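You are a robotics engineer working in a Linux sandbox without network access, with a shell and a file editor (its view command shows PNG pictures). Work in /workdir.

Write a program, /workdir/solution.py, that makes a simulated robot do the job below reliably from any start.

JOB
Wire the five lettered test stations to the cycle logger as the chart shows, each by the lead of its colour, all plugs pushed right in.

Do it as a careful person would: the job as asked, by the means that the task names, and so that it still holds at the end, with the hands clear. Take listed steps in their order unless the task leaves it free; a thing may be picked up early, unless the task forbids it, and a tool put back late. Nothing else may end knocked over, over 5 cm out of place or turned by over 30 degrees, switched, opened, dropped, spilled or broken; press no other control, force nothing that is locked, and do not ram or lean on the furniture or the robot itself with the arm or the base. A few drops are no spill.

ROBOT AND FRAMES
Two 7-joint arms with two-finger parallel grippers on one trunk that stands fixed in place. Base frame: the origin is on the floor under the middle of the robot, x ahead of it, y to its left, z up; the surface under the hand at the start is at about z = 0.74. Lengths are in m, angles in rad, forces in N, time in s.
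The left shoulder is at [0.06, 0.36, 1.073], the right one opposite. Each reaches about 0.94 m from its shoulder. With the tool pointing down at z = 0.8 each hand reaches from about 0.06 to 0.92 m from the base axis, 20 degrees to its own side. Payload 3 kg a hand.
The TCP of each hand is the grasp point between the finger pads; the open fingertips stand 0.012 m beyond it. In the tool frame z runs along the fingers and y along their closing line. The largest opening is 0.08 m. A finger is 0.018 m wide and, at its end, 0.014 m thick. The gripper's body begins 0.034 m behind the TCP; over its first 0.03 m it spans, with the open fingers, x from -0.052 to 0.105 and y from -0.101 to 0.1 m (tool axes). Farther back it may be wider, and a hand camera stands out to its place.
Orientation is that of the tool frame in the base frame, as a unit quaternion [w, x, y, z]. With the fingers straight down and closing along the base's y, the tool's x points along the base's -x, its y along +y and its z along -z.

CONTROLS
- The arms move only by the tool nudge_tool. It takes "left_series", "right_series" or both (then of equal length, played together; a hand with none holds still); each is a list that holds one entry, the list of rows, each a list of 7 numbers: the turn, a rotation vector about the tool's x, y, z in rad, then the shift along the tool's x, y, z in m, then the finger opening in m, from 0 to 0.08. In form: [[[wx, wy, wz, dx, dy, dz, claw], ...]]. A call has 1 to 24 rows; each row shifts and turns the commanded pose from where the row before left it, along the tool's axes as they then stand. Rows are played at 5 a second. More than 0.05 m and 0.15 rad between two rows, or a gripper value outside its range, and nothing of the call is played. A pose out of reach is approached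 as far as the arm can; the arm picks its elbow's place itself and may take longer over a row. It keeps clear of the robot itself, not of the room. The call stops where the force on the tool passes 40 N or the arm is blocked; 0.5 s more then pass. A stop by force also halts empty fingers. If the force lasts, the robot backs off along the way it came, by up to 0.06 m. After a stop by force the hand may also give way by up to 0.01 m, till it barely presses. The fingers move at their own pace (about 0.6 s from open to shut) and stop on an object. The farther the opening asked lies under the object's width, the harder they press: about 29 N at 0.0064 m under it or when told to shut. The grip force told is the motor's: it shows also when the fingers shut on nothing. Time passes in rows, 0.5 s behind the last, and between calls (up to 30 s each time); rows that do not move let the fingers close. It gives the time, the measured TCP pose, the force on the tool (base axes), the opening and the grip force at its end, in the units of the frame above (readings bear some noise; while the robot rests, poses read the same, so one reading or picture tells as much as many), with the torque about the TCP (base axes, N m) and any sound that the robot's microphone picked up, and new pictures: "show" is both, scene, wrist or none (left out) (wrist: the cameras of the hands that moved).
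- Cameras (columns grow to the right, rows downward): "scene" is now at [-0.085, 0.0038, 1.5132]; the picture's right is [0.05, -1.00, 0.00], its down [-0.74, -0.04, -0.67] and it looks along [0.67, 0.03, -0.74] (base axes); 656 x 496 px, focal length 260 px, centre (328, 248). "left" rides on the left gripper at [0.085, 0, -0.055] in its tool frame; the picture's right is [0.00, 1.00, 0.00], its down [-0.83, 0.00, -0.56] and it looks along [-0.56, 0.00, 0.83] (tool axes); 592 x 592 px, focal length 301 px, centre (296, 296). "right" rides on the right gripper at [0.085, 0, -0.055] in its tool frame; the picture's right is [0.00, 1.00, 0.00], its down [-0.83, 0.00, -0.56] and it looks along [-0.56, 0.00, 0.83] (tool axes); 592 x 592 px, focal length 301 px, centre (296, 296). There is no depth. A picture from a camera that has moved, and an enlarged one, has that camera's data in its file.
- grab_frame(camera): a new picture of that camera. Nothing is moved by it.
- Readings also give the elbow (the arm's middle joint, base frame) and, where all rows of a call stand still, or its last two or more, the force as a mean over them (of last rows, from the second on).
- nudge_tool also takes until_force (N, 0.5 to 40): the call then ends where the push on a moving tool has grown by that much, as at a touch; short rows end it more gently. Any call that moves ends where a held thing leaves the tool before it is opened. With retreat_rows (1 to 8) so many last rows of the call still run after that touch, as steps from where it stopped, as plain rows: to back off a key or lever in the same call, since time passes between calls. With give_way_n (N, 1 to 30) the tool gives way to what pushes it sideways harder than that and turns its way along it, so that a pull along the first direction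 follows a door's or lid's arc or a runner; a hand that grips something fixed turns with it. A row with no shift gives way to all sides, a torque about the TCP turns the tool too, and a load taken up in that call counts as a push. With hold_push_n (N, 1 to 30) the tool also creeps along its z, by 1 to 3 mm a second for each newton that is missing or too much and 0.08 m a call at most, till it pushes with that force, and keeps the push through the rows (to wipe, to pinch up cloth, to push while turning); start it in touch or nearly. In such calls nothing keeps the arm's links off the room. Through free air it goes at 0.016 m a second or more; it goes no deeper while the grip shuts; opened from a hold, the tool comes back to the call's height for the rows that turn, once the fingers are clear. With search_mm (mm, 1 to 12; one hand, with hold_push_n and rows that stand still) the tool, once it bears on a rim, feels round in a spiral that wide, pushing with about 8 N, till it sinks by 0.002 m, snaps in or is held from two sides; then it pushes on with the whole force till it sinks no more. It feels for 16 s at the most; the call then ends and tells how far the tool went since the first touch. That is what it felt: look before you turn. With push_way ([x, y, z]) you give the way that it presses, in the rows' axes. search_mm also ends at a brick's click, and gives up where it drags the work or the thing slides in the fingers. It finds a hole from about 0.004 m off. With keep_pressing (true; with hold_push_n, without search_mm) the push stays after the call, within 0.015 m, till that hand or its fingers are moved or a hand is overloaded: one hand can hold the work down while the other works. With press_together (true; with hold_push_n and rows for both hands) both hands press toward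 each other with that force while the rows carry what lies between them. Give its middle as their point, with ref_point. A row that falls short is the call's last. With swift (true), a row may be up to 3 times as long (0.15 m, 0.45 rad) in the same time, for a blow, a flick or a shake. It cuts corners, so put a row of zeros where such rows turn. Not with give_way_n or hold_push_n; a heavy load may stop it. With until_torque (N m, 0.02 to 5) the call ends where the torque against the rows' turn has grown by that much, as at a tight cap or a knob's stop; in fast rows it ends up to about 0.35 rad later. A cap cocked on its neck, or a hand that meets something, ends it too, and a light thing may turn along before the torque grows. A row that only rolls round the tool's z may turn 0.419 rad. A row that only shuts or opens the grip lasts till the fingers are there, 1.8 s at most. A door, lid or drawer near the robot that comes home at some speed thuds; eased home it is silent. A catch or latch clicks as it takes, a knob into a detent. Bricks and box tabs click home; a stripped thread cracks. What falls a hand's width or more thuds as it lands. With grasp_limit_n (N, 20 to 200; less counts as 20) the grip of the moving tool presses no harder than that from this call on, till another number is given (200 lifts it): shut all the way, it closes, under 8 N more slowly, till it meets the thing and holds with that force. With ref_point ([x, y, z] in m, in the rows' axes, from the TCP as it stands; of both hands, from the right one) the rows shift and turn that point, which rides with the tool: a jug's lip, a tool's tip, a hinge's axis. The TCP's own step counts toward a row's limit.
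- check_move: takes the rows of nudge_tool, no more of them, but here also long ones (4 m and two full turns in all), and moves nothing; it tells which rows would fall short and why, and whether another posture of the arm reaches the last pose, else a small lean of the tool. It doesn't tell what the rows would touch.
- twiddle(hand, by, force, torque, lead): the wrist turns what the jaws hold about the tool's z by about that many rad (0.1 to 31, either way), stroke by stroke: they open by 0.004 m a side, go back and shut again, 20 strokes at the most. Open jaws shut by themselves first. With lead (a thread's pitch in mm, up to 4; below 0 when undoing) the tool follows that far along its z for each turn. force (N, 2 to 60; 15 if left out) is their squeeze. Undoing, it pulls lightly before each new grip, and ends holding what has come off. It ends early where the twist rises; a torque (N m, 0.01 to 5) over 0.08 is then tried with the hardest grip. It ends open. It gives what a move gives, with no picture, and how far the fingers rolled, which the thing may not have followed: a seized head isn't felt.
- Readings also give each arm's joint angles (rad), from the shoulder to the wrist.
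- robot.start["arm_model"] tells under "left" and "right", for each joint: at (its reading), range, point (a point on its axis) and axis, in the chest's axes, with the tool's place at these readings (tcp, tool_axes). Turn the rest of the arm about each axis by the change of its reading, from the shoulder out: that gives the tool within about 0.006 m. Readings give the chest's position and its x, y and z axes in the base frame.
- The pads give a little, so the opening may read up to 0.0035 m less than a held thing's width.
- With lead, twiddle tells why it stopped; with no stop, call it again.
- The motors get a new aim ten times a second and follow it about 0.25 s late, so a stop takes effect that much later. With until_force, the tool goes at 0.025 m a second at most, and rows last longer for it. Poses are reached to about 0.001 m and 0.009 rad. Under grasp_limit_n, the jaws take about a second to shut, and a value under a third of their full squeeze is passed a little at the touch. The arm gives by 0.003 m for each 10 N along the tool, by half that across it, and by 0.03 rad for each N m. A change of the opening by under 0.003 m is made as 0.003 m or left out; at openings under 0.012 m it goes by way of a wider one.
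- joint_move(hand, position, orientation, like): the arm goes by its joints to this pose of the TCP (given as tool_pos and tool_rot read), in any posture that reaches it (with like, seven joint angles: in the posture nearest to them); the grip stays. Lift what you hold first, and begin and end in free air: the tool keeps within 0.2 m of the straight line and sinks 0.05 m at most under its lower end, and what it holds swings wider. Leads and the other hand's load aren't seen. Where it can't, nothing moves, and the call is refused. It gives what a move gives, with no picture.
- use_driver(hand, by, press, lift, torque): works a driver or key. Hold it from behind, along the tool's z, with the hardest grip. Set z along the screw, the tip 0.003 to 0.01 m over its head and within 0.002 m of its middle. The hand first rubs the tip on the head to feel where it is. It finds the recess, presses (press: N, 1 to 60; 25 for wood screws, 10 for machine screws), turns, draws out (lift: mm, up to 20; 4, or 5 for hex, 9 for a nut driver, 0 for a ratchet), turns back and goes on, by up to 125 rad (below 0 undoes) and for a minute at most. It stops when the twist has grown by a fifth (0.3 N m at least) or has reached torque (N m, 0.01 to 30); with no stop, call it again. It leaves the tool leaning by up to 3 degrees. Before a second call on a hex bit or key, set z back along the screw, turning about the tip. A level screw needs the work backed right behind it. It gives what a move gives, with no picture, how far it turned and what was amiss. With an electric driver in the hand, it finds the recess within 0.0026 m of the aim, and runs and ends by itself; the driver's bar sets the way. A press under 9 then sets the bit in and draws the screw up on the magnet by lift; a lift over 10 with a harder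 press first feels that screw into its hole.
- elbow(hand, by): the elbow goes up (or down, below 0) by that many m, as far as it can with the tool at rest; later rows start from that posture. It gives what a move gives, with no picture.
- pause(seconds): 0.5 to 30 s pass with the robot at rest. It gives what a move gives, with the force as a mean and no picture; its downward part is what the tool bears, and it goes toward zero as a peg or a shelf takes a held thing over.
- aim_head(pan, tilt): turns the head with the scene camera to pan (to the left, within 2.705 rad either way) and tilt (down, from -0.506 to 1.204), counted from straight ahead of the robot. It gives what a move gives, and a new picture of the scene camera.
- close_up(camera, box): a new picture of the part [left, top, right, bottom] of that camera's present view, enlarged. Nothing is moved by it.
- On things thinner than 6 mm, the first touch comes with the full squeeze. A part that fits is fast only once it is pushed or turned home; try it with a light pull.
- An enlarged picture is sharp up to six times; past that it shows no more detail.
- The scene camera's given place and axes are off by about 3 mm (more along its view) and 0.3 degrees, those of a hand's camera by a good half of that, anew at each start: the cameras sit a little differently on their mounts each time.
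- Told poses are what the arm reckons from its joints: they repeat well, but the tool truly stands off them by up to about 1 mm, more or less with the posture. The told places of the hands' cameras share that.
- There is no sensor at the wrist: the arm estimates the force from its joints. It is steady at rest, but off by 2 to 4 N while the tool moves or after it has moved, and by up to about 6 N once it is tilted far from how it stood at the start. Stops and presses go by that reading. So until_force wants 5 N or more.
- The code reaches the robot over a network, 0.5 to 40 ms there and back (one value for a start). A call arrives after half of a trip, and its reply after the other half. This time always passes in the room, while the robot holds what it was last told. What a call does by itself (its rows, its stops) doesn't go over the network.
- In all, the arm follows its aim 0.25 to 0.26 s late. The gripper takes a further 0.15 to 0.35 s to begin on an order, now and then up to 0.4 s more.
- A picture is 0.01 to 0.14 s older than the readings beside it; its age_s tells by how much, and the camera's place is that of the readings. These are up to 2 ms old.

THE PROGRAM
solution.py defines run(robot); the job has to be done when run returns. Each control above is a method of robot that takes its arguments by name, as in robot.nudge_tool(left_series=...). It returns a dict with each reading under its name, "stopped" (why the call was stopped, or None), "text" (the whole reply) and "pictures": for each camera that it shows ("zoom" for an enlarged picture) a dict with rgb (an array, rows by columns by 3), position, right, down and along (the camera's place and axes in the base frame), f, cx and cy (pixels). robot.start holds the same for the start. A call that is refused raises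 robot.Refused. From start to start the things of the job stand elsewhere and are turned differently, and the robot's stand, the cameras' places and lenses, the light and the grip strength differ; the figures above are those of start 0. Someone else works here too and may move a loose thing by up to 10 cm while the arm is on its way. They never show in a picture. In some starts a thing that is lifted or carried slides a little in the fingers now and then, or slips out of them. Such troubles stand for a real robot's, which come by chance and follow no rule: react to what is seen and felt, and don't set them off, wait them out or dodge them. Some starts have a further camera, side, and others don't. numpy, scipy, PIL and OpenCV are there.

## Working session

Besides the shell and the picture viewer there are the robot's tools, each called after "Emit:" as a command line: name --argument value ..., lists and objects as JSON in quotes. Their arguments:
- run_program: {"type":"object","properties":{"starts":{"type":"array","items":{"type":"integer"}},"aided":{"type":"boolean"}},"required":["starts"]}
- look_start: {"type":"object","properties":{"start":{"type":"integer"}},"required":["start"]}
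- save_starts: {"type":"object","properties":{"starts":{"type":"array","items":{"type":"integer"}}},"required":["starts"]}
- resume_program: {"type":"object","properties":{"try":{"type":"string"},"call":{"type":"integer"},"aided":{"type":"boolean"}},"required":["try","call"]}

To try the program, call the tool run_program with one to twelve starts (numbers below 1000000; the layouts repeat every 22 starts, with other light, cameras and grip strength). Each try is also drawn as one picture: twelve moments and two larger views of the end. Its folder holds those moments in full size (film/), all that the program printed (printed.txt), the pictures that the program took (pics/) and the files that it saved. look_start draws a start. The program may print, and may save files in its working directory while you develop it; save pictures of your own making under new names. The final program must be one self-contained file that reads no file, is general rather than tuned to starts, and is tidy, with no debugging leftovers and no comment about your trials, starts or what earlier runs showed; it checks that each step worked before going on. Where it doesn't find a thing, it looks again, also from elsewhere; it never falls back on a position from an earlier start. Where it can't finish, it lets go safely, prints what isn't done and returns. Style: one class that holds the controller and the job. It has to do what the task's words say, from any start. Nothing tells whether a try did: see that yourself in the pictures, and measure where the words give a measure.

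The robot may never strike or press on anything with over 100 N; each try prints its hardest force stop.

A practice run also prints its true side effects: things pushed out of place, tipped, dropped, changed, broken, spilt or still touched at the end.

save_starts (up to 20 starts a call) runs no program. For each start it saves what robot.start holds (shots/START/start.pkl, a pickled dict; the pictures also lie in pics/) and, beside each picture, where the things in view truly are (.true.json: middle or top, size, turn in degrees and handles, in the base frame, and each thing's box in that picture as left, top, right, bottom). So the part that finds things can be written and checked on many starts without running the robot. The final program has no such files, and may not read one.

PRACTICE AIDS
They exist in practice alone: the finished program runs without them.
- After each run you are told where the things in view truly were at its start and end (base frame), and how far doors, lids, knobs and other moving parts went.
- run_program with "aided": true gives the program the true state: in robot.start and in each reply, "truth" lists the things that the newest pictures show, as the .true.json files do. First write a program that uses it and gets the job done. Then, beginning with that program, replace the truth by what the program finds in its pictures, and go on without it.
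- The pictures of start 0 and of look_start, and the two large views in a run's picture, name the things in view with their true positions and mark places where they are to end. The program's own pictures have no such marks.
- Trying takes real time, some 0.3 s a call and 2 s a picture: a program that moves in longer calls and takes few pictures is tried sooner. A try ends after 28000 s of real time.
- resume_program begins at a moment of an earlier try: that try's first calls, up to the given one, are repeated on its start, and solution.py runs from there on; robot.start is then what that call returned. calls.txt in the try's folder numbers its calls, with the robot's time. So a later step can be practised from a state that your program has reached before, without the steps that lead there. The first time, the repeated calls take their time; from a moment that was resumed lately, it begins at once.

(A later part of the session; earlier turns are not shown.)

```bash
cd /workdir/dev; cat p2_plugs.py
```

```text
# ---------------------------------------------------------------- plugs

def prism():
    """The plug's body: ends of its edges, the two faces at each, face normals and distances."""
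    angles = np.arange(8) * np.pi / 4
    rim = np.stack([np.zeros(8), np.cos(angles - np.pi / 8), np.sin(angles - np.pi / 8)], -1)
    rim *= PLUG_RADIUS / np.cos(np.pi / 8)
    rear, front = rim - [HALF_BODY, 0, 0], rim + [HALF_BODY, 0, 0]
    side = np.arange(8)
    starts = np.concatenate([rear, rear, front])
    ends = np.concatenate([front, np.roll(rear, -1, 0), np.roll(front, -1, 0)])
    faces = np.stack([np.tile(side, 3), np.concatenate([(side - 1) % 8, np.full(8, 8), np.full(8, 9)])], -1)
    normals = np.concatenate([np.stack([np.zeros(8), np.cos(angles), np.sin(angles)], -1), [[-1, 0, 0], [1, 0, 0]]])
    return starts, ends, faces, normals, np.array([PLUG_RADIUS] * 8 + [HALF_BODY] * 2)


EDGE_STARTS, EDGE_ENDS, EDGE_FACES, FACE_NORMALS, FACE_DISTANCES = prism()


def plug_edges(picture, centres, axes, count):
    """For many poses of a plug: edge pixels, inward normals, lengths, faces in view at each edge."""
    to_base = axes.transpose(0, 2, 1)
    pixels, normal, length = edge_samples(picture, centres[:, None] + EDGE_STARTS @ to_base,
                                          centres[:, None] + EDGE_ENDS @ to_base, count)
    inward = project(picture, centres)[:, None, None] - pixels[:, :, :1]
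    normal = normal * np.sign((normal * inward).sum(-1, keepdims=True))
    eye = ((picture["position"] - centres)[:, None] @ axes)[:, 0]
    return pixels, normal, length, (eye @ FACE_NORMALS.T > FACE_DISTANCES)[:, EDGE_FACES].sum(-1)


def outline_match(picture, match, centres, axes, reach):
    """How well the outlines of plugs at these poses fit a colour map, up to 1."""
    pixels, normal, length, faces = plug_edges(picture, centres, axes, 4)
    weight = length * (faces == 1)
    return (step_across(match, pixels, normal, reach).mean(-1) * weight).sum(1) / weight.sum(1)


def box_corners(low, high):
    return np.array(list(itertools.product(*zip(low, high))))


def paint(mask, picture, corners):
    """Mark the pixels that the convex solid with these corners covers."""
    points = np.concatenate([corners, *(np.linspace(a, b, 9) for a, b in itertools.combinations(corners, 2))])
    points = points[(points - picture["position"]) @ picture["along"] > 0.01]
    if len(points) > 2:
        hull = cv2.convexHull(np.clip(project(picture, points), -3e4, 3e4).astype(np.int32))
        cv2.fillConvexPoly(mask, hull, 1.0)


def lead_maps(picture, hidden):
    """A map for each lead colour, blank where the bench is hidden. White has to outshine
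    the bench round it and anything as long and level as the bench's edge."""
    rgb = smooth(picture, 0.6)
    value = (255 * rgb.max(-1)).astype(np.uint8)
    middle = at_height(picture, np.array(value.shape[::-1]) / 2, TABLE_Z)
    size = int(np.clip(0.05 * pixels_per_metre(picture, middle), 21, 180)) | 1
    edge = cv2.morphologyEx(cv2.medianBlur(value, 5), cv2.MORPH_OPEN, np.ones((size // 8, size * 5 // 4), np.uint8))
    ground = np.maximum(cv2.medianBlur(value, size), cv2.dilate(edge, disc(3)))
    level = np.maximum(ground, np.percentile(value, 35)) / 255 + 0.03
    maps = {colour: colour_map(rgb, colour, level) * (1 - hidden) for colour in COLOURS}
    for colour in HUES:
        strength = np.ptp(rgb, axis=-1) * maps[colour]
        maps[colour] *= ramp(strength / (cv2.dilate(strength, disc(7)) + 1e-3), 0.3, 0.6)
    return maps


def fit_lying_plug(picture, match, seed):
    """Pose of a plug that lies near the seed, with how surely it is one."""
    def poses(trials):
        centres = np.column_stack([trials[:, :2], np.full(len(trials), seed[2])])
        return centres, Rotation.from_euler("z", trials[:, 2]).as_matrix()

    def score(trials, reach):
        return outline_match(picture, match, *poses(trials), reach)

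    scale = pixels_per_metre(picture, seed)
    coarse = np.array([(*(seed + shift * heading(yaw))[:2], yaw) for yaw in np.arange(18) * np.pi / 18
                       for shift in (-0.01, -0.005, 0, 0.005, 0.01)])
    guess = coarse[score(coarse, 0.005 * scale).argmax()]
    best, _ = maximise(score, guess, (0.003, 0.003, 0.15), (0.004 * scale, 0.0006 * scale + 1), 9, 120)
    quality = score(best[None], 0.0015 * scale + 1)[0]
    centre = np.array([*best[:2], seed[2]])
    brightness = smooth(picture, 0.5).max(-1)
    body = np.median(sample(brightness, project(picture, centre + EDGE_STARTS / 3)))
    cues = []
    for yaw in (best[2], best[2] + np.pi):
        back, across = -heading(yaw), heading(yaw + np.pi / 2)
        boot = grid(centre + 0.002 * UP, back, across, np.linspace(0.019, 0.025, 4), [-0.001, 0.001])
        cord = grid(centre, back, across, np.linspace(0.033, 0.043, 6), np.linspace(-0.007, 0.007, 9))
        dark = 1 - ramp(np.median(sample(brightness, project(picture, boot))) / (body + 0.01), 0.2, 0.65)
        cues.append((dark, sample(match, project(picture, cord)).max(1).mean()))
    flip = int(sum(cues[1]) > sum(cues[0]))
    return {"centre": centre, "yaw": wrap(best[2] + flip * np.pi), "quality": quality,
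            "boot": cues[flip][0], "cord": cues[flip][1]}


def find_plugs(picture, maps, colours):
    """The plugs of these colours that lie on the bench, the surest first."""
    origin, step = np.array([0.38, -0.75, TABLE_Z + PLUG_RADIUS]), 0.001
    points = grid(origin, np.array([step, 0, 0]), np.array([0, step, 0]), np.arange(600), np.arange(1500))
    pixels = project(picture, points)
    pixels[np.linalg.norm(points - picture["position"], axis=-1) > 3 * (picture["position"][2] - TABLE_Z)] = -9
    top_views = {colour: (sample(maps[colour], pixels) > 0.5).astype(np.uint8) for colour in COLOURS}
    plugs = []
    for colour in colours:
        others = cv2.dilate(sum(view for name, view in top_views.items() if name != colour), disc(3)) > 0
        mended = top_views[colour] | cv2.morphologyEx(top_views[colour], cv2.MORPH_CLOSE, disc(11)) & others
        for part in sorted(blobs(cv2.morphologyEx(mended, cv2.MORPH_OPEN, disc(9)), 90), key=len, reverse=True)[:14]:
            if len(part) < 2600:
                seed = origin + step * np.array([*part.mean(0)[::-1], 0])
                plugs.append({**fit_lying_plug(picture, maps[colour], seed), "colour": colour})
    return distinct([plug for plug in plugs if plug["quality"] > 0.4 and plug["boot"] + plug["cord"] > 0.7])


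def distinct(plugs):
    """The surest of each group of sightings that are one plug, the surest first."""
    kept = []
    for plug in sorted(plugs, key=lambda p: -p["quality"] - 0.3 * (p["boot"] + p["cord"])):
        if all(np.linalg.norm(plug["centre"] - other["centre"]) > 0.012 for other in kept):
            kept.append(plug)
    return kept


def trace_cord(picture, match, start, yaw, length):
    """Follow a cord from a point of it along the yaw: its points, 5 mm apart, and its yaw at each."""
    ridge = cv2.GaussianBlur(match, (0, 0), 0.001 * pixels_per_metre(picture, start))
    bends, reach = np.linspace(-0.6, 0.6, 25), np.linspace(0.004, 0.018, 15)[:, None]
    point, line = np.array([*start[:2], TABLE_Z + CORD_RADIUS]), []
    for _ in range(int(length / 0.005)):
        rays = point + heading(yaw + bends)[:, None] * reach
        score = sample(ridge, project(picture, rays)).mean(1) * (1 - 0.5 * bends ** 2)
        if score.max() < 0.15:
            break
        yaw += bends[score.argmax()]
        point = point + 0.005 * heading(yaw)
        line.append((point, yaw))
    return line


def easiest_way(ease, start, end):
    """The cells (row, column) of the way between two cells of a grid that keeps to where it is easy."""
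    cells, toll = np.arange(ease.size).reshape(ease.shape), 1 / ease.ravel()
    steps = ((cells[:-1], cells[1:], 1.0), (cells[:, :-1], cells[:, 1:], 1.0),
             (cells[:-1, :-1], cells[1:, 1:], 1.41), (cells[:-1, 1:], cells[1:, :-1], 1.41))
    first, second, length = np.concatenate([np.reshape(np.broadcast_arrays(*step), (3, -1)) for step in steps], 1)
    first, second = first.astype(int), second.astype(int)
    graph = csr_matrix((length * (toll[first] + toll[second]), (first, second)), shape=(ease.size, ease.size))
    previous = csgraph.dijkstra(graph, directed=False, indices=cells[end], return_predecessors=True)[1]
    way = [cells[start]]
    while previous[way[-1]] >= 0:
        way.append(previous[way[-1]])
    return np.column_stack(np.unravel_index(way, ease.shape))


def crossings(first, second):
    """Where two lines of complex numbers cross, as pairs of indices in the order of the first."""
    step, other_step, apart = np.diff(first)[:, None], np.diff(second), second[:-1] - first[:-1, None] + 1e-6 * np.exp(1j)
    area = (step.conj() * other_step).imag + 1e-15
    shares = np.array([(apart.conj() * other_step).imag, (apart.conj() * step).imag]) / area
    return np.argwhere(((shares >= 0) & (shares < 1)).all(0))


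def cover(sights, colours, centre, yaw, half_length, half_width, spared=0.0):
    """Square millimetres that leads of these colours take up of a patch of the bench, a middle
    stripe of the spared half width left out. Each sight is a picture with its colour maps."""
    across = np.arange(-half_width, half_width + 1e-6, 0.001)
    points = grid(np.array([*centre[:2], TABLE_Z + 0.004]), heading(yaw), heading(yaw + np.pi / 2),
                  np.arange(-half_length, half_length + 1e-6, 0.002), across[np.abs(across) >= spared])
    seen = [sample(maps[colour], project(picture, points)) for picture, maps in sights for colour in colours]
    return 2.0 * (np.max(seen, 0) > 0.5).sum()


def fit_held_plug(picture, colour, centre, axes):
    """Pose of the plug in the fingers, from a guess; with the share of its edges that were seen."""
    rgb = smooth(picture, 0.9)
    shade = np.log(rgb + 0.06)
    light, match = shade.max(-1), colour_map(rgb, colour, 0.12)
    arc = np.linspace(-1.9, 1.9, 9)
    collar = np.stack([np.full(9, -HALF_BODY), BOOT_RADIUS * np.sin(arc), BOOT_RADIUS * np.cos(arc)], -1)
    spread = np.array([0.003, 0.0004, 0.0015, 0.2, 0.06, 0.015])

    def poses(trials):
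        """Shift, then roll, pitch and yaw; also the frames without their roll."""
        upright = axes @ Rotation.from_euler("YZ", trials[:, 4:]).as_matrix()
        return centre + trials[:, :3] @ axes.T, upright @ Rotation.from_euler("X", trials[:, 3]).as_matrix(), upright

    def cues(trials, reach):
        centres, frames, upright = poses(trials)
        pixels, normal, length, faces = plug_edges(picture, centres, frames, 5)
        weight = np.sqrt(length) * (faces > 0)
        weight[:, :8] *= 0.4
        edges = np.tanh(np.abs(step_across(shade, pixels, normal, reach).mean(2)).max(-1) / 0.25)
        rim = centres[:, None] + collar @ upright.transpose(0, 2, 1)
        pixels, normal, _ = edge_samples(picture, rim[:, 1:], rim[:, :-1], 2)
        boot = np.tanh(np.abs(step_across(light, pixels, normal, reach + 2).mean((1, 2))))
        return edges, weight / weight.sum(1, keepdims=True), boot

    def score(trials, reach):
        edges, weight, boot = cues(trials, reach)
        outline = outline_match(picture, match, *poses(trials)[:2], reach)
        return (edges * weight).sum(1) + 0.5 * boot + 0.4 * outline - 0.001 * ((trials / spread) ** 2).sum(1)

    scale = pixels_per_metre(picture, centre)
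    rough, _ = maximise(score, np.zeros(6), spread * [1.5, 1, 1.5, 1, 1.5, 1], (0.003 * scale, 0.0007 * scale), 8, 900)
    fits = [maximise(score, np.array([*rough[:3], roll, *rough[4:]]), spread * [0.6, 0.5, 0.4, 0.4, 0.6, 1],
                     (0.0007 * scale, 2.0), 16, 300) for roll in (0.0, 0.26, -0.26)]
    best = max(fits, key=lambda fit: fit[1])[0][None]
    edges, weight, boot = cues(best, 2.0)
    centres, frames, upright = poses(best)
    return centres[0], upright[0], float(((edges > 0.15) * weight).sum() * ramp(boot[0], 0.1, 0.3))
```

```bash
cd /workdir/dev; cat p2b_plan.py
```

```text
# ---------------------------------------------------------------- order of work
# A place is the (x, y, yaw) of a plug seen from above, in the rig's axes with x = 0 at its face.
# A line is a row of such points as complex numbers. A lead has the places of its two plugs and
# the bytes of its line from pin to pin as it was seen, if it was. A tie says that one
# lead passes under another, and how often it passes over it first, from each of its ends.

Lead = collections.namedtuple("Lead", "ends seen")
Tie = collections.namedtuple("Tie", "lower upper overs")
CORD_LINKS = 18
BENDING = np.linalg.inv(2 * np.eye(CORD_LINKS) - np.eye(CORD_LINKS, k=1) - np.eye(CORD_LINKS, k=-1))
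# The x and yaw with which a plug can be laid aside. To TOWED_X it is not carried but drawn by its cord.
TOWED_X = -0.18
PARKS = ((-0.08, 0.0), (-0.11, 0.0), (-0.15, 0.0), (-0.19, 0.0), (-0.19, 0.6), (-0.19, -0.6), (TOWED_X, 0.0))


def spot(place, ahead=0.0):
    """The point so far ahead of the middle of a plug."""
    return complex(*place[:2]) + ahead * np.exp(1j * place[2])


def is_seat(place):
    return place[0] == -HALF_BODY


def plug_line(place):
    """From the end of a plug's boot to the tip of its pin."""
    return spot(place, np.linspace(-HALF_BODY - BOOT_LENGTH, HALF_BODY + PIN_LENGTH, 5))


@functools.lru_cache(maxsize=50000)
def lead_line(lead):
    """The line of a lead: as it was seen, or else with a cord that bends as little as it can."""
    if lead.seen:
        return np.frombuffer(lead.seen, complex)
    left, right = sorted(lead.ends, key=lambda place: -spot(place, 2 * HALF_BODY).imag)
    start, end = plug_line(left)[0], plug_line(right)[0]
    link = max(CORD_LENGTH, 1.1 * abs(end - start)) / CORD_LINKS
    angles = even = np.linspace(left[2] + np.pi, right[2] + 2 * np.pi, CORD_LINKS + 2)[1:-1]
    for _ in range(12):
        slope = link * np.array([-np.sin(angles), np.cos(angles)])
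        miss = end - start - link * np.exp(1j * angles).sum()
        pull = np.linalg.solve(slope @ BENDING @ slope.T + 1e-9 * np.eye(2),
                               [miss.real, miss.imag] + slope @ (angles - even))
        angles = angles + np.clip(0.7 * (even + BENDING @ slope.T @ pull - angles), -0.4, 0.4)
    return np.concatenate([plug_line(left)[::-1], start + link * np.cumsum(np.exp(1j * angles))[:-1], plug_line(right)])


@functools.lru_cache(maxsize=200000)
def crowding(place, lead):
    """How much a lead is in the way of the fingers at a place, 0 to 1."""
    gaps = np.abs(lead_line(lead) - spot(place))
    if place in lead.ends:
        gaps = gaps[12:] if gaps[2] < gaps[-3] else gaps[:-12]
    return float(ramp(-gaps.min(), -0.048, -0.022) ** 2)


@functools.lru_cache(maxsize=200000)
def distance(lead, other):
    return float(np.abs(lead_line(lead)[:, None] - lead_line(other)).min())


@functools.lru_cache(maxsize=200000)
def encloses(lead, place):
    """Whether a place lies inside the bow that a lead makes with the rig."""
    line = lead_line(lead)
    line = np.concatenate([[line[0] + 1], line, [line[-1] + 1]]) - spot(place)
    return int(abs(np.angle(line * np.roll(line, 1).conj()).sum()) > np.pi)


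def retie(leads, ties, move, moved):
    """The ties of a lead after a move of one of its plugs, and the trouble that they make in it."""
    number, end, goal = move
    start, cost = leads[number].ends[end], 0.0
    after = {tie for tie in ties if number not in tie[:2]}
    by_pair = {tie[:2]: tie for tie in ties}
    for other, lead in enumerate(leads):
        if other == number or lead is None:
            continue
        tie, counter, gap = by_pair.get((number, other)), by_pair.get((other, number)), distance(moved, lead) - 0.016
        if tie is None:
            after |= {Tie(other, number, (0, 0))} if gap < 0 else set()
            continue
        hooked = (tie.overs[end] + (encloses(lead, start) + encloses(lead, goal)) * (goal[0] != TOWED_X)) % 2
        overs = (hooked, tie.overs[1]) if end == 0 else (tie.overs[0], hooked)
        cost += 0.15 + sum(not is_seat(place) for place in lead.ends) * (0.15 + 2 * math.dist(start[:2], goal[:2]))
        if hooked and not tie.overs[end]:
            cost += min(1.5 + 40 * float(np.abs(lead_line(lead) - spot(goal)).min()), 7)
            far = int(abs(lead.ends[1][1] - goal[1]) > abs(lead.ends[0][1] - goal[1]))
            counter = counter or Tie(other, number, (1 - far, far))
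        if counter and (any(overs) or not any(tie.overs)):
            cost += 0.6 + 30 * max(gap, 0)
            after |= {Tie(number, other, overs), counter}
        elif gap < 0:
            after.add(Tie(number, other, overs))
    return frozenset(after), cost


@functools.lru_cache(maxsize=400000)
def make_move(leads, ties, move):
    """The trouble to be expected from a move (lead's number, end, place), and the leads and ties
    after it. The unit is the trouble of laying one plug aside."""
    number, end, goal = move
    start, mate = leads[number].ends[end], leads[number].ends[1 - end]
    moved = Lead((goal, mate) if end == 0 else (mate, goal), None)
    ties, cost = retie(leads, ties, move, moved)
    cost += 0.3 * math.dist(start[:2], goal[:2]) + 0.12 * sum(any(tie.overs) for tie in ties)
    # A plug that is taken past its mate throws a curl into the cord; one taken far off drags the mate.
    curled, span = (start[1] > mate[1]) != (goal[1] > mate[1]), math.dist(goal[:2], mate[:2])
    if is_seat(goal) and is_seat(mate):
        cost += 1.2 * curled
    else:
        cost += 8 * curled + 60 * max(span - 0.27, 0) + (not is_seat(mate)) * 120 * max(span - 0.12, 0) ** 2
    cramped = 0.0
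    for lead in filter(None, leads):
        seats = [place for place in lead.ends if is_seat(place)]
        cramped += 5 * crowding(start, lead)
        cramped += sum(seat[0] - start[0] < 0.042 and abs(seat[1] - start[1]) < 0.12 for seat in seats)
        if len(seats) == 2 and seats[0][1] < seats[1][1]:
            low, high = seats[0][1] - 0.02, seats[1][1] + 0.02
            cost += 3 * (low < start[1] < high) + (low < goal[1] < high)
    if goal[0] == TOWED_X:
        cost += 3.5 + 20 * abs(goal[1] - start[1]) + 100 * max(-0.14 - start[0], 0)
    else:
        cost += cramped
    leads = (*leads[:number], moved, *leads[number + 1:])
    if not is_seat(goal):
        cost += 1 + 0.2 * abs(goal[2]) + 5 * sum(crowding(goal, lead) for lead in filter(None, leads))
    return cost, leads, ties


def plan_moves(leads, ties, seats, reluctance, earlier):
    """The order of moves, with plugs first laid aside where that helps, that keeps finished cords
    off the loose plugs and the leads out of one another. seats gives each lead's two places in
    the rig, reluctance an extra cost for laying one of its plugs aside, earlier an old plan."""
    chance = random.Random(0)

    def cost_of(moves, limit=math.inf):
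        total, state = 0.0, (leads, ties)
        for move in moves:
            cost, *state = make_move(*state, move)
            total += cost + reluctance[move[0]] * (not is_seat(move[2]))
            if total > limit:
                break
        return total

    def vary(moves):
        """Change when a plug is plugged in, whether, when and where it is laid aside before,
        or which of its lead's two sockets it takes."""
        plug = number, end = chance.choice(moves)[:2]
        *aside, seat = [move[2] for move in moves if move[:2] == plug]
        times = [k for k, move in enumerate(moves) if move[:2] == plug]
        change = chance.random()
        if change < 0.04 and not any(map(is_seat, leads[number].ends)):
            return [(n, 1 - e if n == number else e, place) for n, e, place in moves if n != number or is_seat(place)]
        if change < 0.45:
            x, yaw = chance.choice(PARKS)
            aside = [(x, round(0.5 * (leads[number].ends[end][1] + chance.triangular(-0.22, 0.22)), 2) * 2, yaw)]
            if len(times) == 1 or change < 0.3:
                times = [chance.triangular(-1, times[-1], -1), times[-1]]
        elif change < 0.55:
            aside, times = [], times[-1:]
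        else:
            times[chance.randrange(len(times))] = chance.uniform(-1, len(moves))
        timed = [(k, move) for k, move in enumerate(moves) if move[:2] != plug]
        timed += [(time, (*plug, place)) for time, place in zip(sorted(times), [*aside, seat])]
        return [move for _, move in sorted(timed)]

    def anneal(plan, heats):
        best = plan
        for heat in heats:
            trial = vary(plan[1] if chance.random() < 0.6 else vary(plan[1]))
            limit = plan[0] + heat * chance.expovariate(1)
            cost = cost_of(trial, limit)
            if cost < limit:
                plan = (cost, trial)
                best = min(best, plan)
        return best

    direct = [(number, end, seat) for number, lead in enumerate(leads) if lead
              for end, seat in zip([end for end in (0, 1) if not is_seat(lead.ends[end])],
                                   [seat for seat in seats[number] if seat not in lead.ends])]
    effort = 12 * len(direct) ** 3 + 300
    plans = [anneal((cost_of(direct), direct), np.geomspace(1.2, 0.15, effort)) for _ in range(12)]
    last = [move for move in earlier if is_seat(move[2])]
    if all(sorted(map(part, last)) == sorted(map(part, direct)) for part in (lambda m: m[:2], lambda m: m[::2])):
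        plans.append((cost_of(earlier), earlier))
    return min(anneal(plan, np.geomspace(0.4, 0.03, 2 * effort)) for plan in sorted(plans)[:3])
```

```bash
cd /workdir/dev; sed -n 1,420p p3_job.py
```

```text
# ---------------------------------------------------------------- hand shape

def finger_boxes(gap):
    """Boxes (low, high) round the fingers, in the tool frame."""
    half = gap / 2
    one = [((-0.0095, half, -0.007), (0.0095, half + 0.015, 0.012)),
           ((-0.012, half + 0.006, -0.036), (0.012, half + 0.028, -0.007))]
    return one + [((a[0], -b[1], a[2]), (b[0], -a[1], b[2])) for a, b in one]


BODY_BOXES = [((-0.018, -0.101, -0.06), (0.018, 0.101, -0.036)),
              ((-0.03, -0.101, -0.125), (0.03, 0.101, -0.06)),
              ((-0.051, -0.021, -0.09), (-0.029, 0.021, -0.043)),
              ((0.074, -0.016, -0.087), (0.109, 0.016, -0.046)),
              ((-0.044, -0.044, -0.22), (0.044, 0.044, -0.10))]


def box_points(boxes):
    """Points that fill the boxes about a centimetre apart."""
    return np.concatenate([np.stack(np.meshgrid(*(np.linspace(a, b, 2 + int((b - a) / 0.012))
                                                  for a, b in zip(low, high))), -1).reshape(-1, 3)
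                           for low, high in boxes])


BODY_POINTS = box_points(BODY_BOXES)


def bench_level(axes):
    """Height of the TCP at which the fingertips, so turned, touch the bench."""
    return TABLE_Z - 0.012 * axes[2, 2] + 0.009 * abs(axes[2, 0])


def tool_yaw(axes):
    return np.arctan2(-axes[1, 0], -axes[0, 0])


def in_reach(hand, tcp, axes):
    """Whether an arm gets to this pose in its usual posture."""
    x, y, _ = tcp - 0.2 * axes[:, 2] - SHOULDER[hand]
    return np.hypot(x, y) < 0.78 and -2.2 < SIDE[hand] * (tool_yaw(axes) - np.arctan2(y, x)) < 1.8


# A way to take hold of a lead. behind is how far behind the middle of the plug the fingers are,
# yaw the way in which the lead runs toward the plug once they have shut on it.
Grasp = collections.namedtuple("Grasp", "cost tcp axes opening behind yaw")


# ---------------------------------------------------------------- the robot and its job

class Wiring:
    """Drives the two arms and does the wiring job."""

    def __init__(self, robot):
        self.robot = robot
        self.state = robot.start
        self.aim = {hand: self.pose(hand) for hand in HANDS}
        self.opening = dict.fromkeys(HANDS, 0.0)
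        self.views = dict(robot.start["pictures"])
        self.mount = {}
        for hand in HANDS:
            tcp, axes = self.pose(hand)
            self.mount[hand] = ((self.views[hand]["position"] - tcp) @ axes, camera_axes(self.views[hand]) @ axes)
        self.lens_offset = {camera: np.zeros(3) for camera in (*HANDS, "scene")}
        self.home_posture = {}
        self.sockets = None     # the ten sockets from left to right
        self.yaw = 0.0          # the way in which plugs go in
        self.wanted = {}        # socket number -> lead colour
        self.plugged = {}       # socket number -> its measured middle, once it has its plug
        self.sights = []        # the head camera's newest pictures of the bench, with their colour maps
        self.leads = {}         # the leads as last seen, by the numbers of their colours
        self.ties = frozenset()
        self.plan = []
        self.trail = []         # the poses by which the held plug has come
        self.misses = []        # the grasps that failed
        self.laid_aside = collections.Counter()
        self.snags = collections.Counter()

    # ------------------------------------------------------------ motion

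    def pose(self, hand):
        w, x, y, z = self.state[f"{hand}_tool_rot"]
        return np.array(self.state[f"{hand}_tool_pos"]), Rotation.from_quat([x, y, z, w]).as_matrix()

    def force(self, hand):
        return np.array(self.state[f"{hand}_wrist_force"])

    def gap(self, hand):
        return self.state[f"{hand}_finger_gap"]

    def play(self, hand, rows, **options):
        """Play rows of (turn, shift) with the present opening; True if nothing stopped them."""
        rows = [[*map(float, row), self.opening[hand]] for row in rows]
        self.state = self.robot.nudge_tool(**{f"{hand}_series": [rows]}, **options)
        if self.state["stopped"]:
            self.aim[hand] = self.pose(hand)
        return not self.state["stopped"]

    def move(self, hand, position, axes=None, step=0.035, settle=0, **options):
        """Go straight to a pose; True if nothing stopped the hand."""
        start, start_axes = self.aim[hand]
        axes = start_axes if axes is None else axes
        shift, spin = position - start, Rotation.from_matrix(start_axes.T @ axes).as_rotvec()
        count = int(max(np.linalg.norm(shift) / step, np.linalg.norm(spin) / 0.12)) + 1
        frames = start_axes @ Rotation.from_rotvec(np.outer(np.arange(count) / count, spin)).as_matrix()
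        rows = [[*spin / count, *shift @ frame / count] for frame in frames] + [np.zeros(6)] * settle
        self.aim[hand] = (np.array(position), axes)
        return all(self.play(hand, rows[k:k + 24], **options) for k in range(0, len(rows), 24))

    def shift(self, hand, by, **options):
        return self.move(hand, self.aim[hand][0] + by, **options)

    def glide(self, hand, position, axes=None, force=SNAG_FORCE):
        """Go slowly to a pose and stop if anything holds the hand back; True if it got there."""
        return self.move(hand, position, axes, step=0.02, until_force=force)

    def fly(self, hand, position, axes):
        """Take the empty hand to a pose in free air, turning it by way of straight ahead."""
        start, start_axes = self.aim[hand]
        if abs(tool_yaw(axes) - tool_yaw(start_axes)) > 2.5:
            self.move(hand, (start + position) / 2, tool_frame(0, 0), step=0.045)
        self.move(hand, position, axes, step=0.045, settle=1)
        self.note("fly", np.array(self.pose(hand)[0]) - position, hand)
        self.aim[hand] = self.pose(hand)

    def above(self, hand, z):
        return np.array([*self.aim[hand][0][:2], z])

    def lower(self, hand, z):
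        """Feel down to a height just over the bench; True if the hand got there."""
        if self.move(hand, self.above(hand, z + 0.006), step=0.01, until_force=8):
            self.move(hand, self.above(hand, z), step=0.0006, until_force=6)
        return self.pose(hand)[0][2] < z + 0.003

    def grip(self, hand, opening):
        self.opening[hand] = opening
        self.play(hand, [np.zeros(6)])

    def let_go(self, hand):
        """Open the fingers and take the hand up out of the leads, round a cord that catches it."""
        self.grip(hand, max(JAW_OPEN, self.gap(hand)))
        for left in (0.0, 0.04, -0.08, 0.04):
            if self.aim[hand][0][2] > CARRY_Z - 0.002 or self.glide(hand, self.above(hand, CARRY_Z)):
                break
            self.glide(hand, self.above(hand, max(self.aim[hand][0][2] - 0.025, TABLE_Z + 0.04)))
            self.glide(hand, self.aim[hand][0] + turn(self.yaw) @ [-0.03, left, 0])
        self.move(hand, self.above(hand, max(CLEAR_Z, self.aim[hand][0][2])))

    def go_home(self, hand):
        """Take a raised, empty hand aside, out of the head camera's view of the bench."""
        for _ in range(3):
            if np.linalg.norm(self.pose(hand)[0] - HOME[hand]) > 0.003:
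                self.fly(hand, HOME[hand], tool_frame(0, 0))
        posture = self.state[f"{hand}_joint angles"]
        usual = self.home_posture.setdefault(hand, posture)
        if np.abs(np.subtract(posture, usual)).max() > 0.5:
            self.note("posture", posture, usual)
            try:
                self.state = self.robot.joint_move(hand=hand, position=HOME[hand].tolist(),
                                                   orientation=[0.0, 0.0, 1.0, 0.0], like=list(usual))
            except self.robot.Refused:
                return
            self.aim[hand] = self.pose(hand)

    # ------------------------------------------------------------ cameras

    def view(self, camera):
        """Where a camera stands now and what lens it has, without a new picture."""
        if camera == "scene":
            return self.views[camera]
        (tcp, axes), (place, turned) = self.pose(camera), self.mount[camera]
        right, down, along = turned @ axes.T
        return {**self.views[camera], "position": tcp + axes @ place, "right": right, "down": down, "along": along}

    def look(self, camera, points):
        """A new picture, enlarged round the points, with the camera's true place.
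        That of a hand camera also gives the tool's pose."""
        view = self.view(camera)
        size = np.array(view["rgb"].shape[1::-1])
        pixels = np.clip(project(view, points), 0, size)
        half = size / 2 * np.clip((np.ptp(pixels, axis=0) / size).max(), 1 / 6, 1)
        middle = np.clip((pixels.min(0) + pixels.max(0)) / 2, half, size - half)
        box = [int(v) for v in (*middle - half, *middle + half)]
        picture = dict(self.robot.close_up(camera=camera, box=box)["pictures"]["zoom"])
        for key in ("position", "right", "down", "along"):
            picture[key] = np.array(picture[key], float)
        axes = np.eye(3)
        if camera != "scene":
            place, turned = self.mount[camera]
            axes = Rotation.from_matrix(camera_axes(picture).T @ turned).as_matrix()
            picture["tool"] = (picture["position"] - axes @ place, axes)
        picture["position"] += axes @ self.lens_offset[camera]
        return picture

    def look_down(self, hand, point, back=0.06, width=0.1):
        """A picture of the bench round a point, from above and so far back."""
        axes = tool_frame(self.yaw, -0.12)
        eye = np.array([*point[:2], TABLE_Z + 0.26]) - back * heading(self.yaw)
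        tcp = eye - axes @ self.mount[hand][0]
        for _ in range(10):
            tcp -= 0.015 * heading(self.yaw) * (not in_reach(hand, tcp, axes))
        self.fly(hand, tcp, axes)
        return self.look(hand, point + box_corners((-0.14, -width, 0), (0.06, width, 0)))

    def aim_head(self, pan, tilt):
        self.state = self.robot.aim_head(pan=pan, tilt=tilt)
        self.views["scene"] = self.state["pictures"]["scene"]

    def calibrate(self, hand):
        """Find where the hand's camera truly sits, by the shut pads."""
        self.grip(hand, 0.0)
        for attempt in range(3):
            self.move(hand, HOME[hand], tool_frame(0.4 * attempt, 0), settle=2)
            tcp, axes = self.pose(hand)
            picture = self.look(hand, tcp + box_corners((0.009, -0.019, -0.012), (0.009, 0.019, 0.016)) @ axes.T)
            offset, quality = fit_camera_offset(picture, *picture["tool"])
            if quality > 0.3:
                self.lens_offset[hand] = offset
                break
        self.opening[hand] = JAW_OPEN
        self.move(hand, HOME[hand], tool_frame(0, 0))

    # ------------------------------------------------------------ the rig and the chart

    def rig_point(self, socket, ahead=0.0, left=0.0, up=0.0):
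        return self.sockets[socket] + turn(self.yaw) @ [ahead, left, up]

    def depth(self, point):
        """How far a point lies in front of the rig."""
        return (self.sockets.mean(0) - point) @ heading(self.yaw)

    def flat(self, point):
        """A point as seen from above in the rig's axes, as a complex number."""
        return complex(*((point - self.sockets[0]) @ turn(self.yaw))[:2])

    def on_bench(self, flat):
        """The points of the bench, at the height of a cord, for points in the rig's axes."""
        local = np.stack([np.real(flat), np.imag(flat), np.full(np.shape(flat), CORD_RADIUS - SOCKET_HEIGHT)], -1)
        return self.sockets[0] + local @ turn(self.yaw).T

    def seat(self, socket):
        return -HALF_BODY, round(self.flat(self.sockets[socket]).imag, 3), 0.0

    def place(self, centre, yaw):
        return self.flat(centre).real, self.flat(centre).imag, float(wrap(yaw - self.yaw))

    def rig_boxes(self):
        """Boxes (low, high) round the rig and then round each of its plugs, in the rig's axes."""
        row = self.sockets @ turn(self.yaw)
        face, left, right = row[:, 0].mean(), row[0, 1] + 0.034, row[-1, 1] - 0.034
        boxes = [((face, right, TABLE_Z), (face + BOX_DEPTH, left, TABLE_Z + BOX_HEIGHT)),
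                 ((face + KNOB_SETBACK, right, TABLE_Z), (face + BOX_DEPTH, left, TABLE_Z + KNOB_HEIGHT))]
        reach = np.array([2 * HALF_BODY + BOOT_LENGTH, PLUG_RADIUS, PLUG_RADIUS])
        return np.array(boxes + [(row[k] - reach, row[k] + reach * [0, 1, 1]) for k in self.plugged])

    def clearance(self, tcp, axes, gap):
        """How far the hand stays from the rig and its plugs on its way down to this pose."""
        points = (tcp + np.concatenate([BODY_POINTS, box_points(finger_boxes(gap))]) @ axes.T) @ turn(self.yaw)
        low, high = self.rig_boxes().transpose(1, 0, 2)[:, :, None]
        return np.maximum(low * [1, 1, 0] - points, points - high).max(-1).min()

    def find_rig(self):
        """Find the sockets. Gives the sign over each and whether it is a station's, or None."""
        halves = [self.look("scene", box_corners((0.65, 0.05 - 0.05 * side, TABLE_Z), (0.9, 0.05 + 0.52 * side, TABLE_Z)))
                  for side in (1, -1)]
        self.sockets = find_socket_row(halves)
        if self.sockets is None:
            return None
        across = self.sockets[0] - self.sockets[-1]
        self.yaw = np.arctan2(-across[0], across[1])
        labels = []
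        for half in np.split(self.sockets, 2):
            picture = self.look("scene", np.concatenate([half + [0, 0.03, 0.05], half - [0, 0.03, 0.02]]))
            labels += [read_label(picture, socket, self.yaw) for socket in half]
        return labels

    def find_chart(self):
        """The chart's rows, or None."""
        for reach in (0.4, 0.8):
            wide = self.look("scene", box_corners((1.0, -reach, TABLE_Z), (1.0, reach, TABLE_Z + 0.3))
                             + [0, self.sockets[:, 1].mean(), 0])
            bars = find_chart_bars(wide)
            if bars:
                ends = np.concatenate(list(bars.values()))
                margin = np.ptp(ends[:, 0]) * np.array([0.35, 0.4])
                rays = sight_lines(wide, [ends.min(0) - margin, ends.max(0) + margin])
                return read_chart(self.look("scene", wide["position"] + rays))
        return None

    def read_job(self):
        """Read from the chart and the labels which lead each socket takes."""
        for pan, tilt in HEAD_POSES:
            self.aim_head(pan, tilt)
            labels = self.find_rig()
            rows = labels and self.find_chart()
            if not rows:
                continue
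            wanted = {}
            for on_station, column in ((True, 0), (False, 2)):
                numbers = [k for k, (_, is_station) in enumerate(labels) if is_station == on_station]
                pairs = pair_signs([labels[k][0] for k in numbers], [row[column] for row in rows])
                if pairs is not None:
                    wanted.update({k: rows[row][1] for k, row in zip(numbers, pairs)})
            if len(wanted) == 10:
                self.wanted = wanted
                return True
        return False

    # ------------------------------------------------------------ finding plugs

    def sight(self, picture, boxes=None):
        """The picture with its colour maps, blank where the rig or a hand stands before the bench."""
        mask = np.zeros(picture["rgb"].shape[:2], np.float32)
        for low, high in self.rig_boxes()[:boxes]:
            paint(mask, picture, box_corners(low - 0.002, high) @ turn(self.yaw).T)
        for hand in HANDS:
            tcp, axes = self.pose(hand)
            own = np.linalg.norm(picture["position"] - tcp) < 0.15
            for box in finger_boxes(self.gap(hand)) + BODY_BOXES[:1 if own else None]:
                paint(mask, picture, tcp + box_corners(*box) @ axes.T)
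        return picture, lead_maps(picture, mask)

    def open_sockets(self, colour):
        return [k for k in sorted(self.wanted) if self.wanted[k] == colour and k not in self.plugged]

    def nearest_hand(self, *points):
        return min(HANDS, key=lambda hand: max(np.linalg.norm(point - SHOULDER[hand]) for point in points))

    def survey(self):
        """The loose plugs on the bench, by colour. A hand camera looks for those that the head's doesn't find."""
        middle = self.sockets.mean(0)
        self.sights = [self.sight(self.look("scene", box_corners((middle[0] - 0.27, middle[1] - 0.04 * side, TABLE_Z),
                                                                 (middle[0] + 0.08, 0.66 * side, TABLE_Z))))
                       for side in (1, -1)]
        wanted = {colour: len(self.open_sockets(colour)) for colour in COLOURS if self.open_sockets(colour)}
        seen = [plug for sight in self.sights for plug in find_plugs(*sight, wanted)]

        def sort_out():
            return {colour: [plug for plug in distinct(seen) if plug["colour"] == colour][:wanted[colour]] for colour in wanted}

        for colour in wanted:
            near = np.mean([self.sockets[k] for k in self.wanted if self.wanted[k] == colour], 0)
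            points = [middle + turn(self.yaw) @ [-0.08, left, -SOCKET_HEIGHT] for left in np.linspace(-0.48, 0.48, 5)]
            for point in sorted(points, key=lambda point: np.linalg.norm(point - near)):
                if len(sort_out()[colour]) < wanted[colour]:
                    hand = self.nearest_hand(point)
                    self.note("sweep", colour, point)
                    seen += find_plugs(*self.sight(self.look_down(hand, point, width=0.17)), wanted)
                    self.go_home(hand)
        return sort_out()

    def trace_leads(self, ends):
        """Follow the cords between their plugs' places in the head camera's pictures.
        Gives the leads and the ties between them, both by the colours' numbers."""
        corner, pitch = 0.1 + 0.42j, 0.002
        cells = corner - pitch * (np.arange(250)[:, None] + 1j * np.arange(640))
        eye = self.sights[0][0]["position"]
        foot, socket_share = self.flat(eye), SOCKET_HEIGHT / (eye[2] - TABLE_Z)

        def match(colour, points):
            return np.max([sample(maps[colour], project(picture, self.on_bench(points))) for picture, maps in self.sights], 0)

        def cell(point):
            index = (corner - point) / pitch
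            return tuple(np.clip(np.round([index.real, index.imag]), 0, np.array(cells.shape) - 1).astype(int))

        views = {colour: cv2.GaussianBlur(match(colour, cells), (0, 0), 0.7) for colour in COLOURS}
        leads, lines, shown = {}, {}, {}
        for number, pair in ends.items():
            # What stands off the bench is seen farther from the camera than it is.
            bodies = [foot + (plug_line(place) - foot) / (1 - socket_share * is_seat(place)) for place in pair]
            ease = 0.008 + views[COLOURS[number]] + 0.02 * np.max(list(views.values()), 0) + 0.1 * (cells.real < -BENCH_DEPTH)
            cord = gaussian_filter1d(cells[tuple(easiest_way(ease, cell(bodies[0][0]), cell(bodies[1][0])).T)], 1.5)
            first, last = (np.linspace(body[0], body[3], 0 if is_seat(place) else 22) for body, place in zip(bodies, pair))
            lines[number] = np.concatenate([first[::-1], cord, last])
            shown[number] = minimum_filter1d(match(COLOURS[number], lines[number]), 5)
            run = np.concatenate([[0], np.cumsum(np.abs(np.diff(cord)))])
            marks = np.linspace(0, run[-1], CORD_LINKS + 1)[1:-1]
            raised = sum(is_seat(place) * ramp(-along, -0.15, -0.01) for place, along in zip(pair, (marks, marks[::-1])))
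            cord = foot + (np.interp(marks, run, cord) - foot) * (1 - socket_share * np.minimum(raised, 1))
            leads[number] = Lead(pair, np.concatenate([plug_line(pair[0])[::-1], cord, plug_line(pair[1])]).tobytes())
        ties = set()
        for lower, upper in itertools.permutations(lines, 2):
            below = [shown[lower][k] < shown[upper][j] for k, j in crossings(lines[lower], lines[upper])]
            if any(below):
                ties.add(Tie(lower, upper, (below.index(True), below[::-1].index(True))))
        return leads, frozenset(ties)

    def sight_plug(self, hand, plug):
        """Look at a plug from above. Gives it as it lies now, or None if it isn't there, and the sight."""
        for back in (0.06, 0.15, 0.0):
            sight = self.sight(self.look_down(hand, plug["centre"], back))
            for found in find_plugs(*sight, [plug["colour"]]):
                if np.linalg.norm(found["centre"] - plug["centre"]) < 0.025:
                    return found, sight
        return None, sight

    # ------------------------------------------------------------ taking hold

    def grasps(self, hand, colour, sights, point, yaw, behind, tilts, flips=(0,)):
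        """The ways to put the fingers round a lead at a point where it runs along the yaw."""
        radius = PLUG_RADIUS if behind < HALF_BODY + BOOT_LENGTH else CORD_RADIUS
        others = [other for other in COLOURS if other != colour]
        for slant in np.radians([0, 15, -15, 30, -30, 42, -42]):
            opening = JAW_OPEN + 3 * radius * abs(np.tan(slant))
            half = opening / 2 + 0.0155
            under, near, own = sights and (
                cover(sights, others, point + 0.003 * heading(yaw + slant), yaw + slant, 0.011, half),
                cover(sights, others, point + 0.003 * heading(yaw + slant), yaw + slant, 0.016, half + 0.005),
                cover(sights, [colour], point, yaw + slant, 0.009, half, opening / 2 + 0.001)) or (0, 0, 0)
            for tilt, flip in itertools.product(tilts, flips):
                axes = tool_frame(yaw + slant + flip, tilt)
                tcp = np.array([*point[:2], bench_level(axes)])
                room = in_reach(hand, tcp, axes) and self.clearance(tcp, axes, opening)
                if room > 0.002:
                    cost = (abs(slant) + 2 * abs(tilt - tilts[0]) + 60 * max(0.012 - room, 0)
                            + 3 * min((under + own) / 25, 1) + 0.01 * near)
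                    cost += sum(np.linalg.norm(miss.tcp - tcp) < 0.012 and 0.5 + (miss.axes[:, 0] @ axes[:, 0] > 0.98)
                                for miss in self.misses)
```

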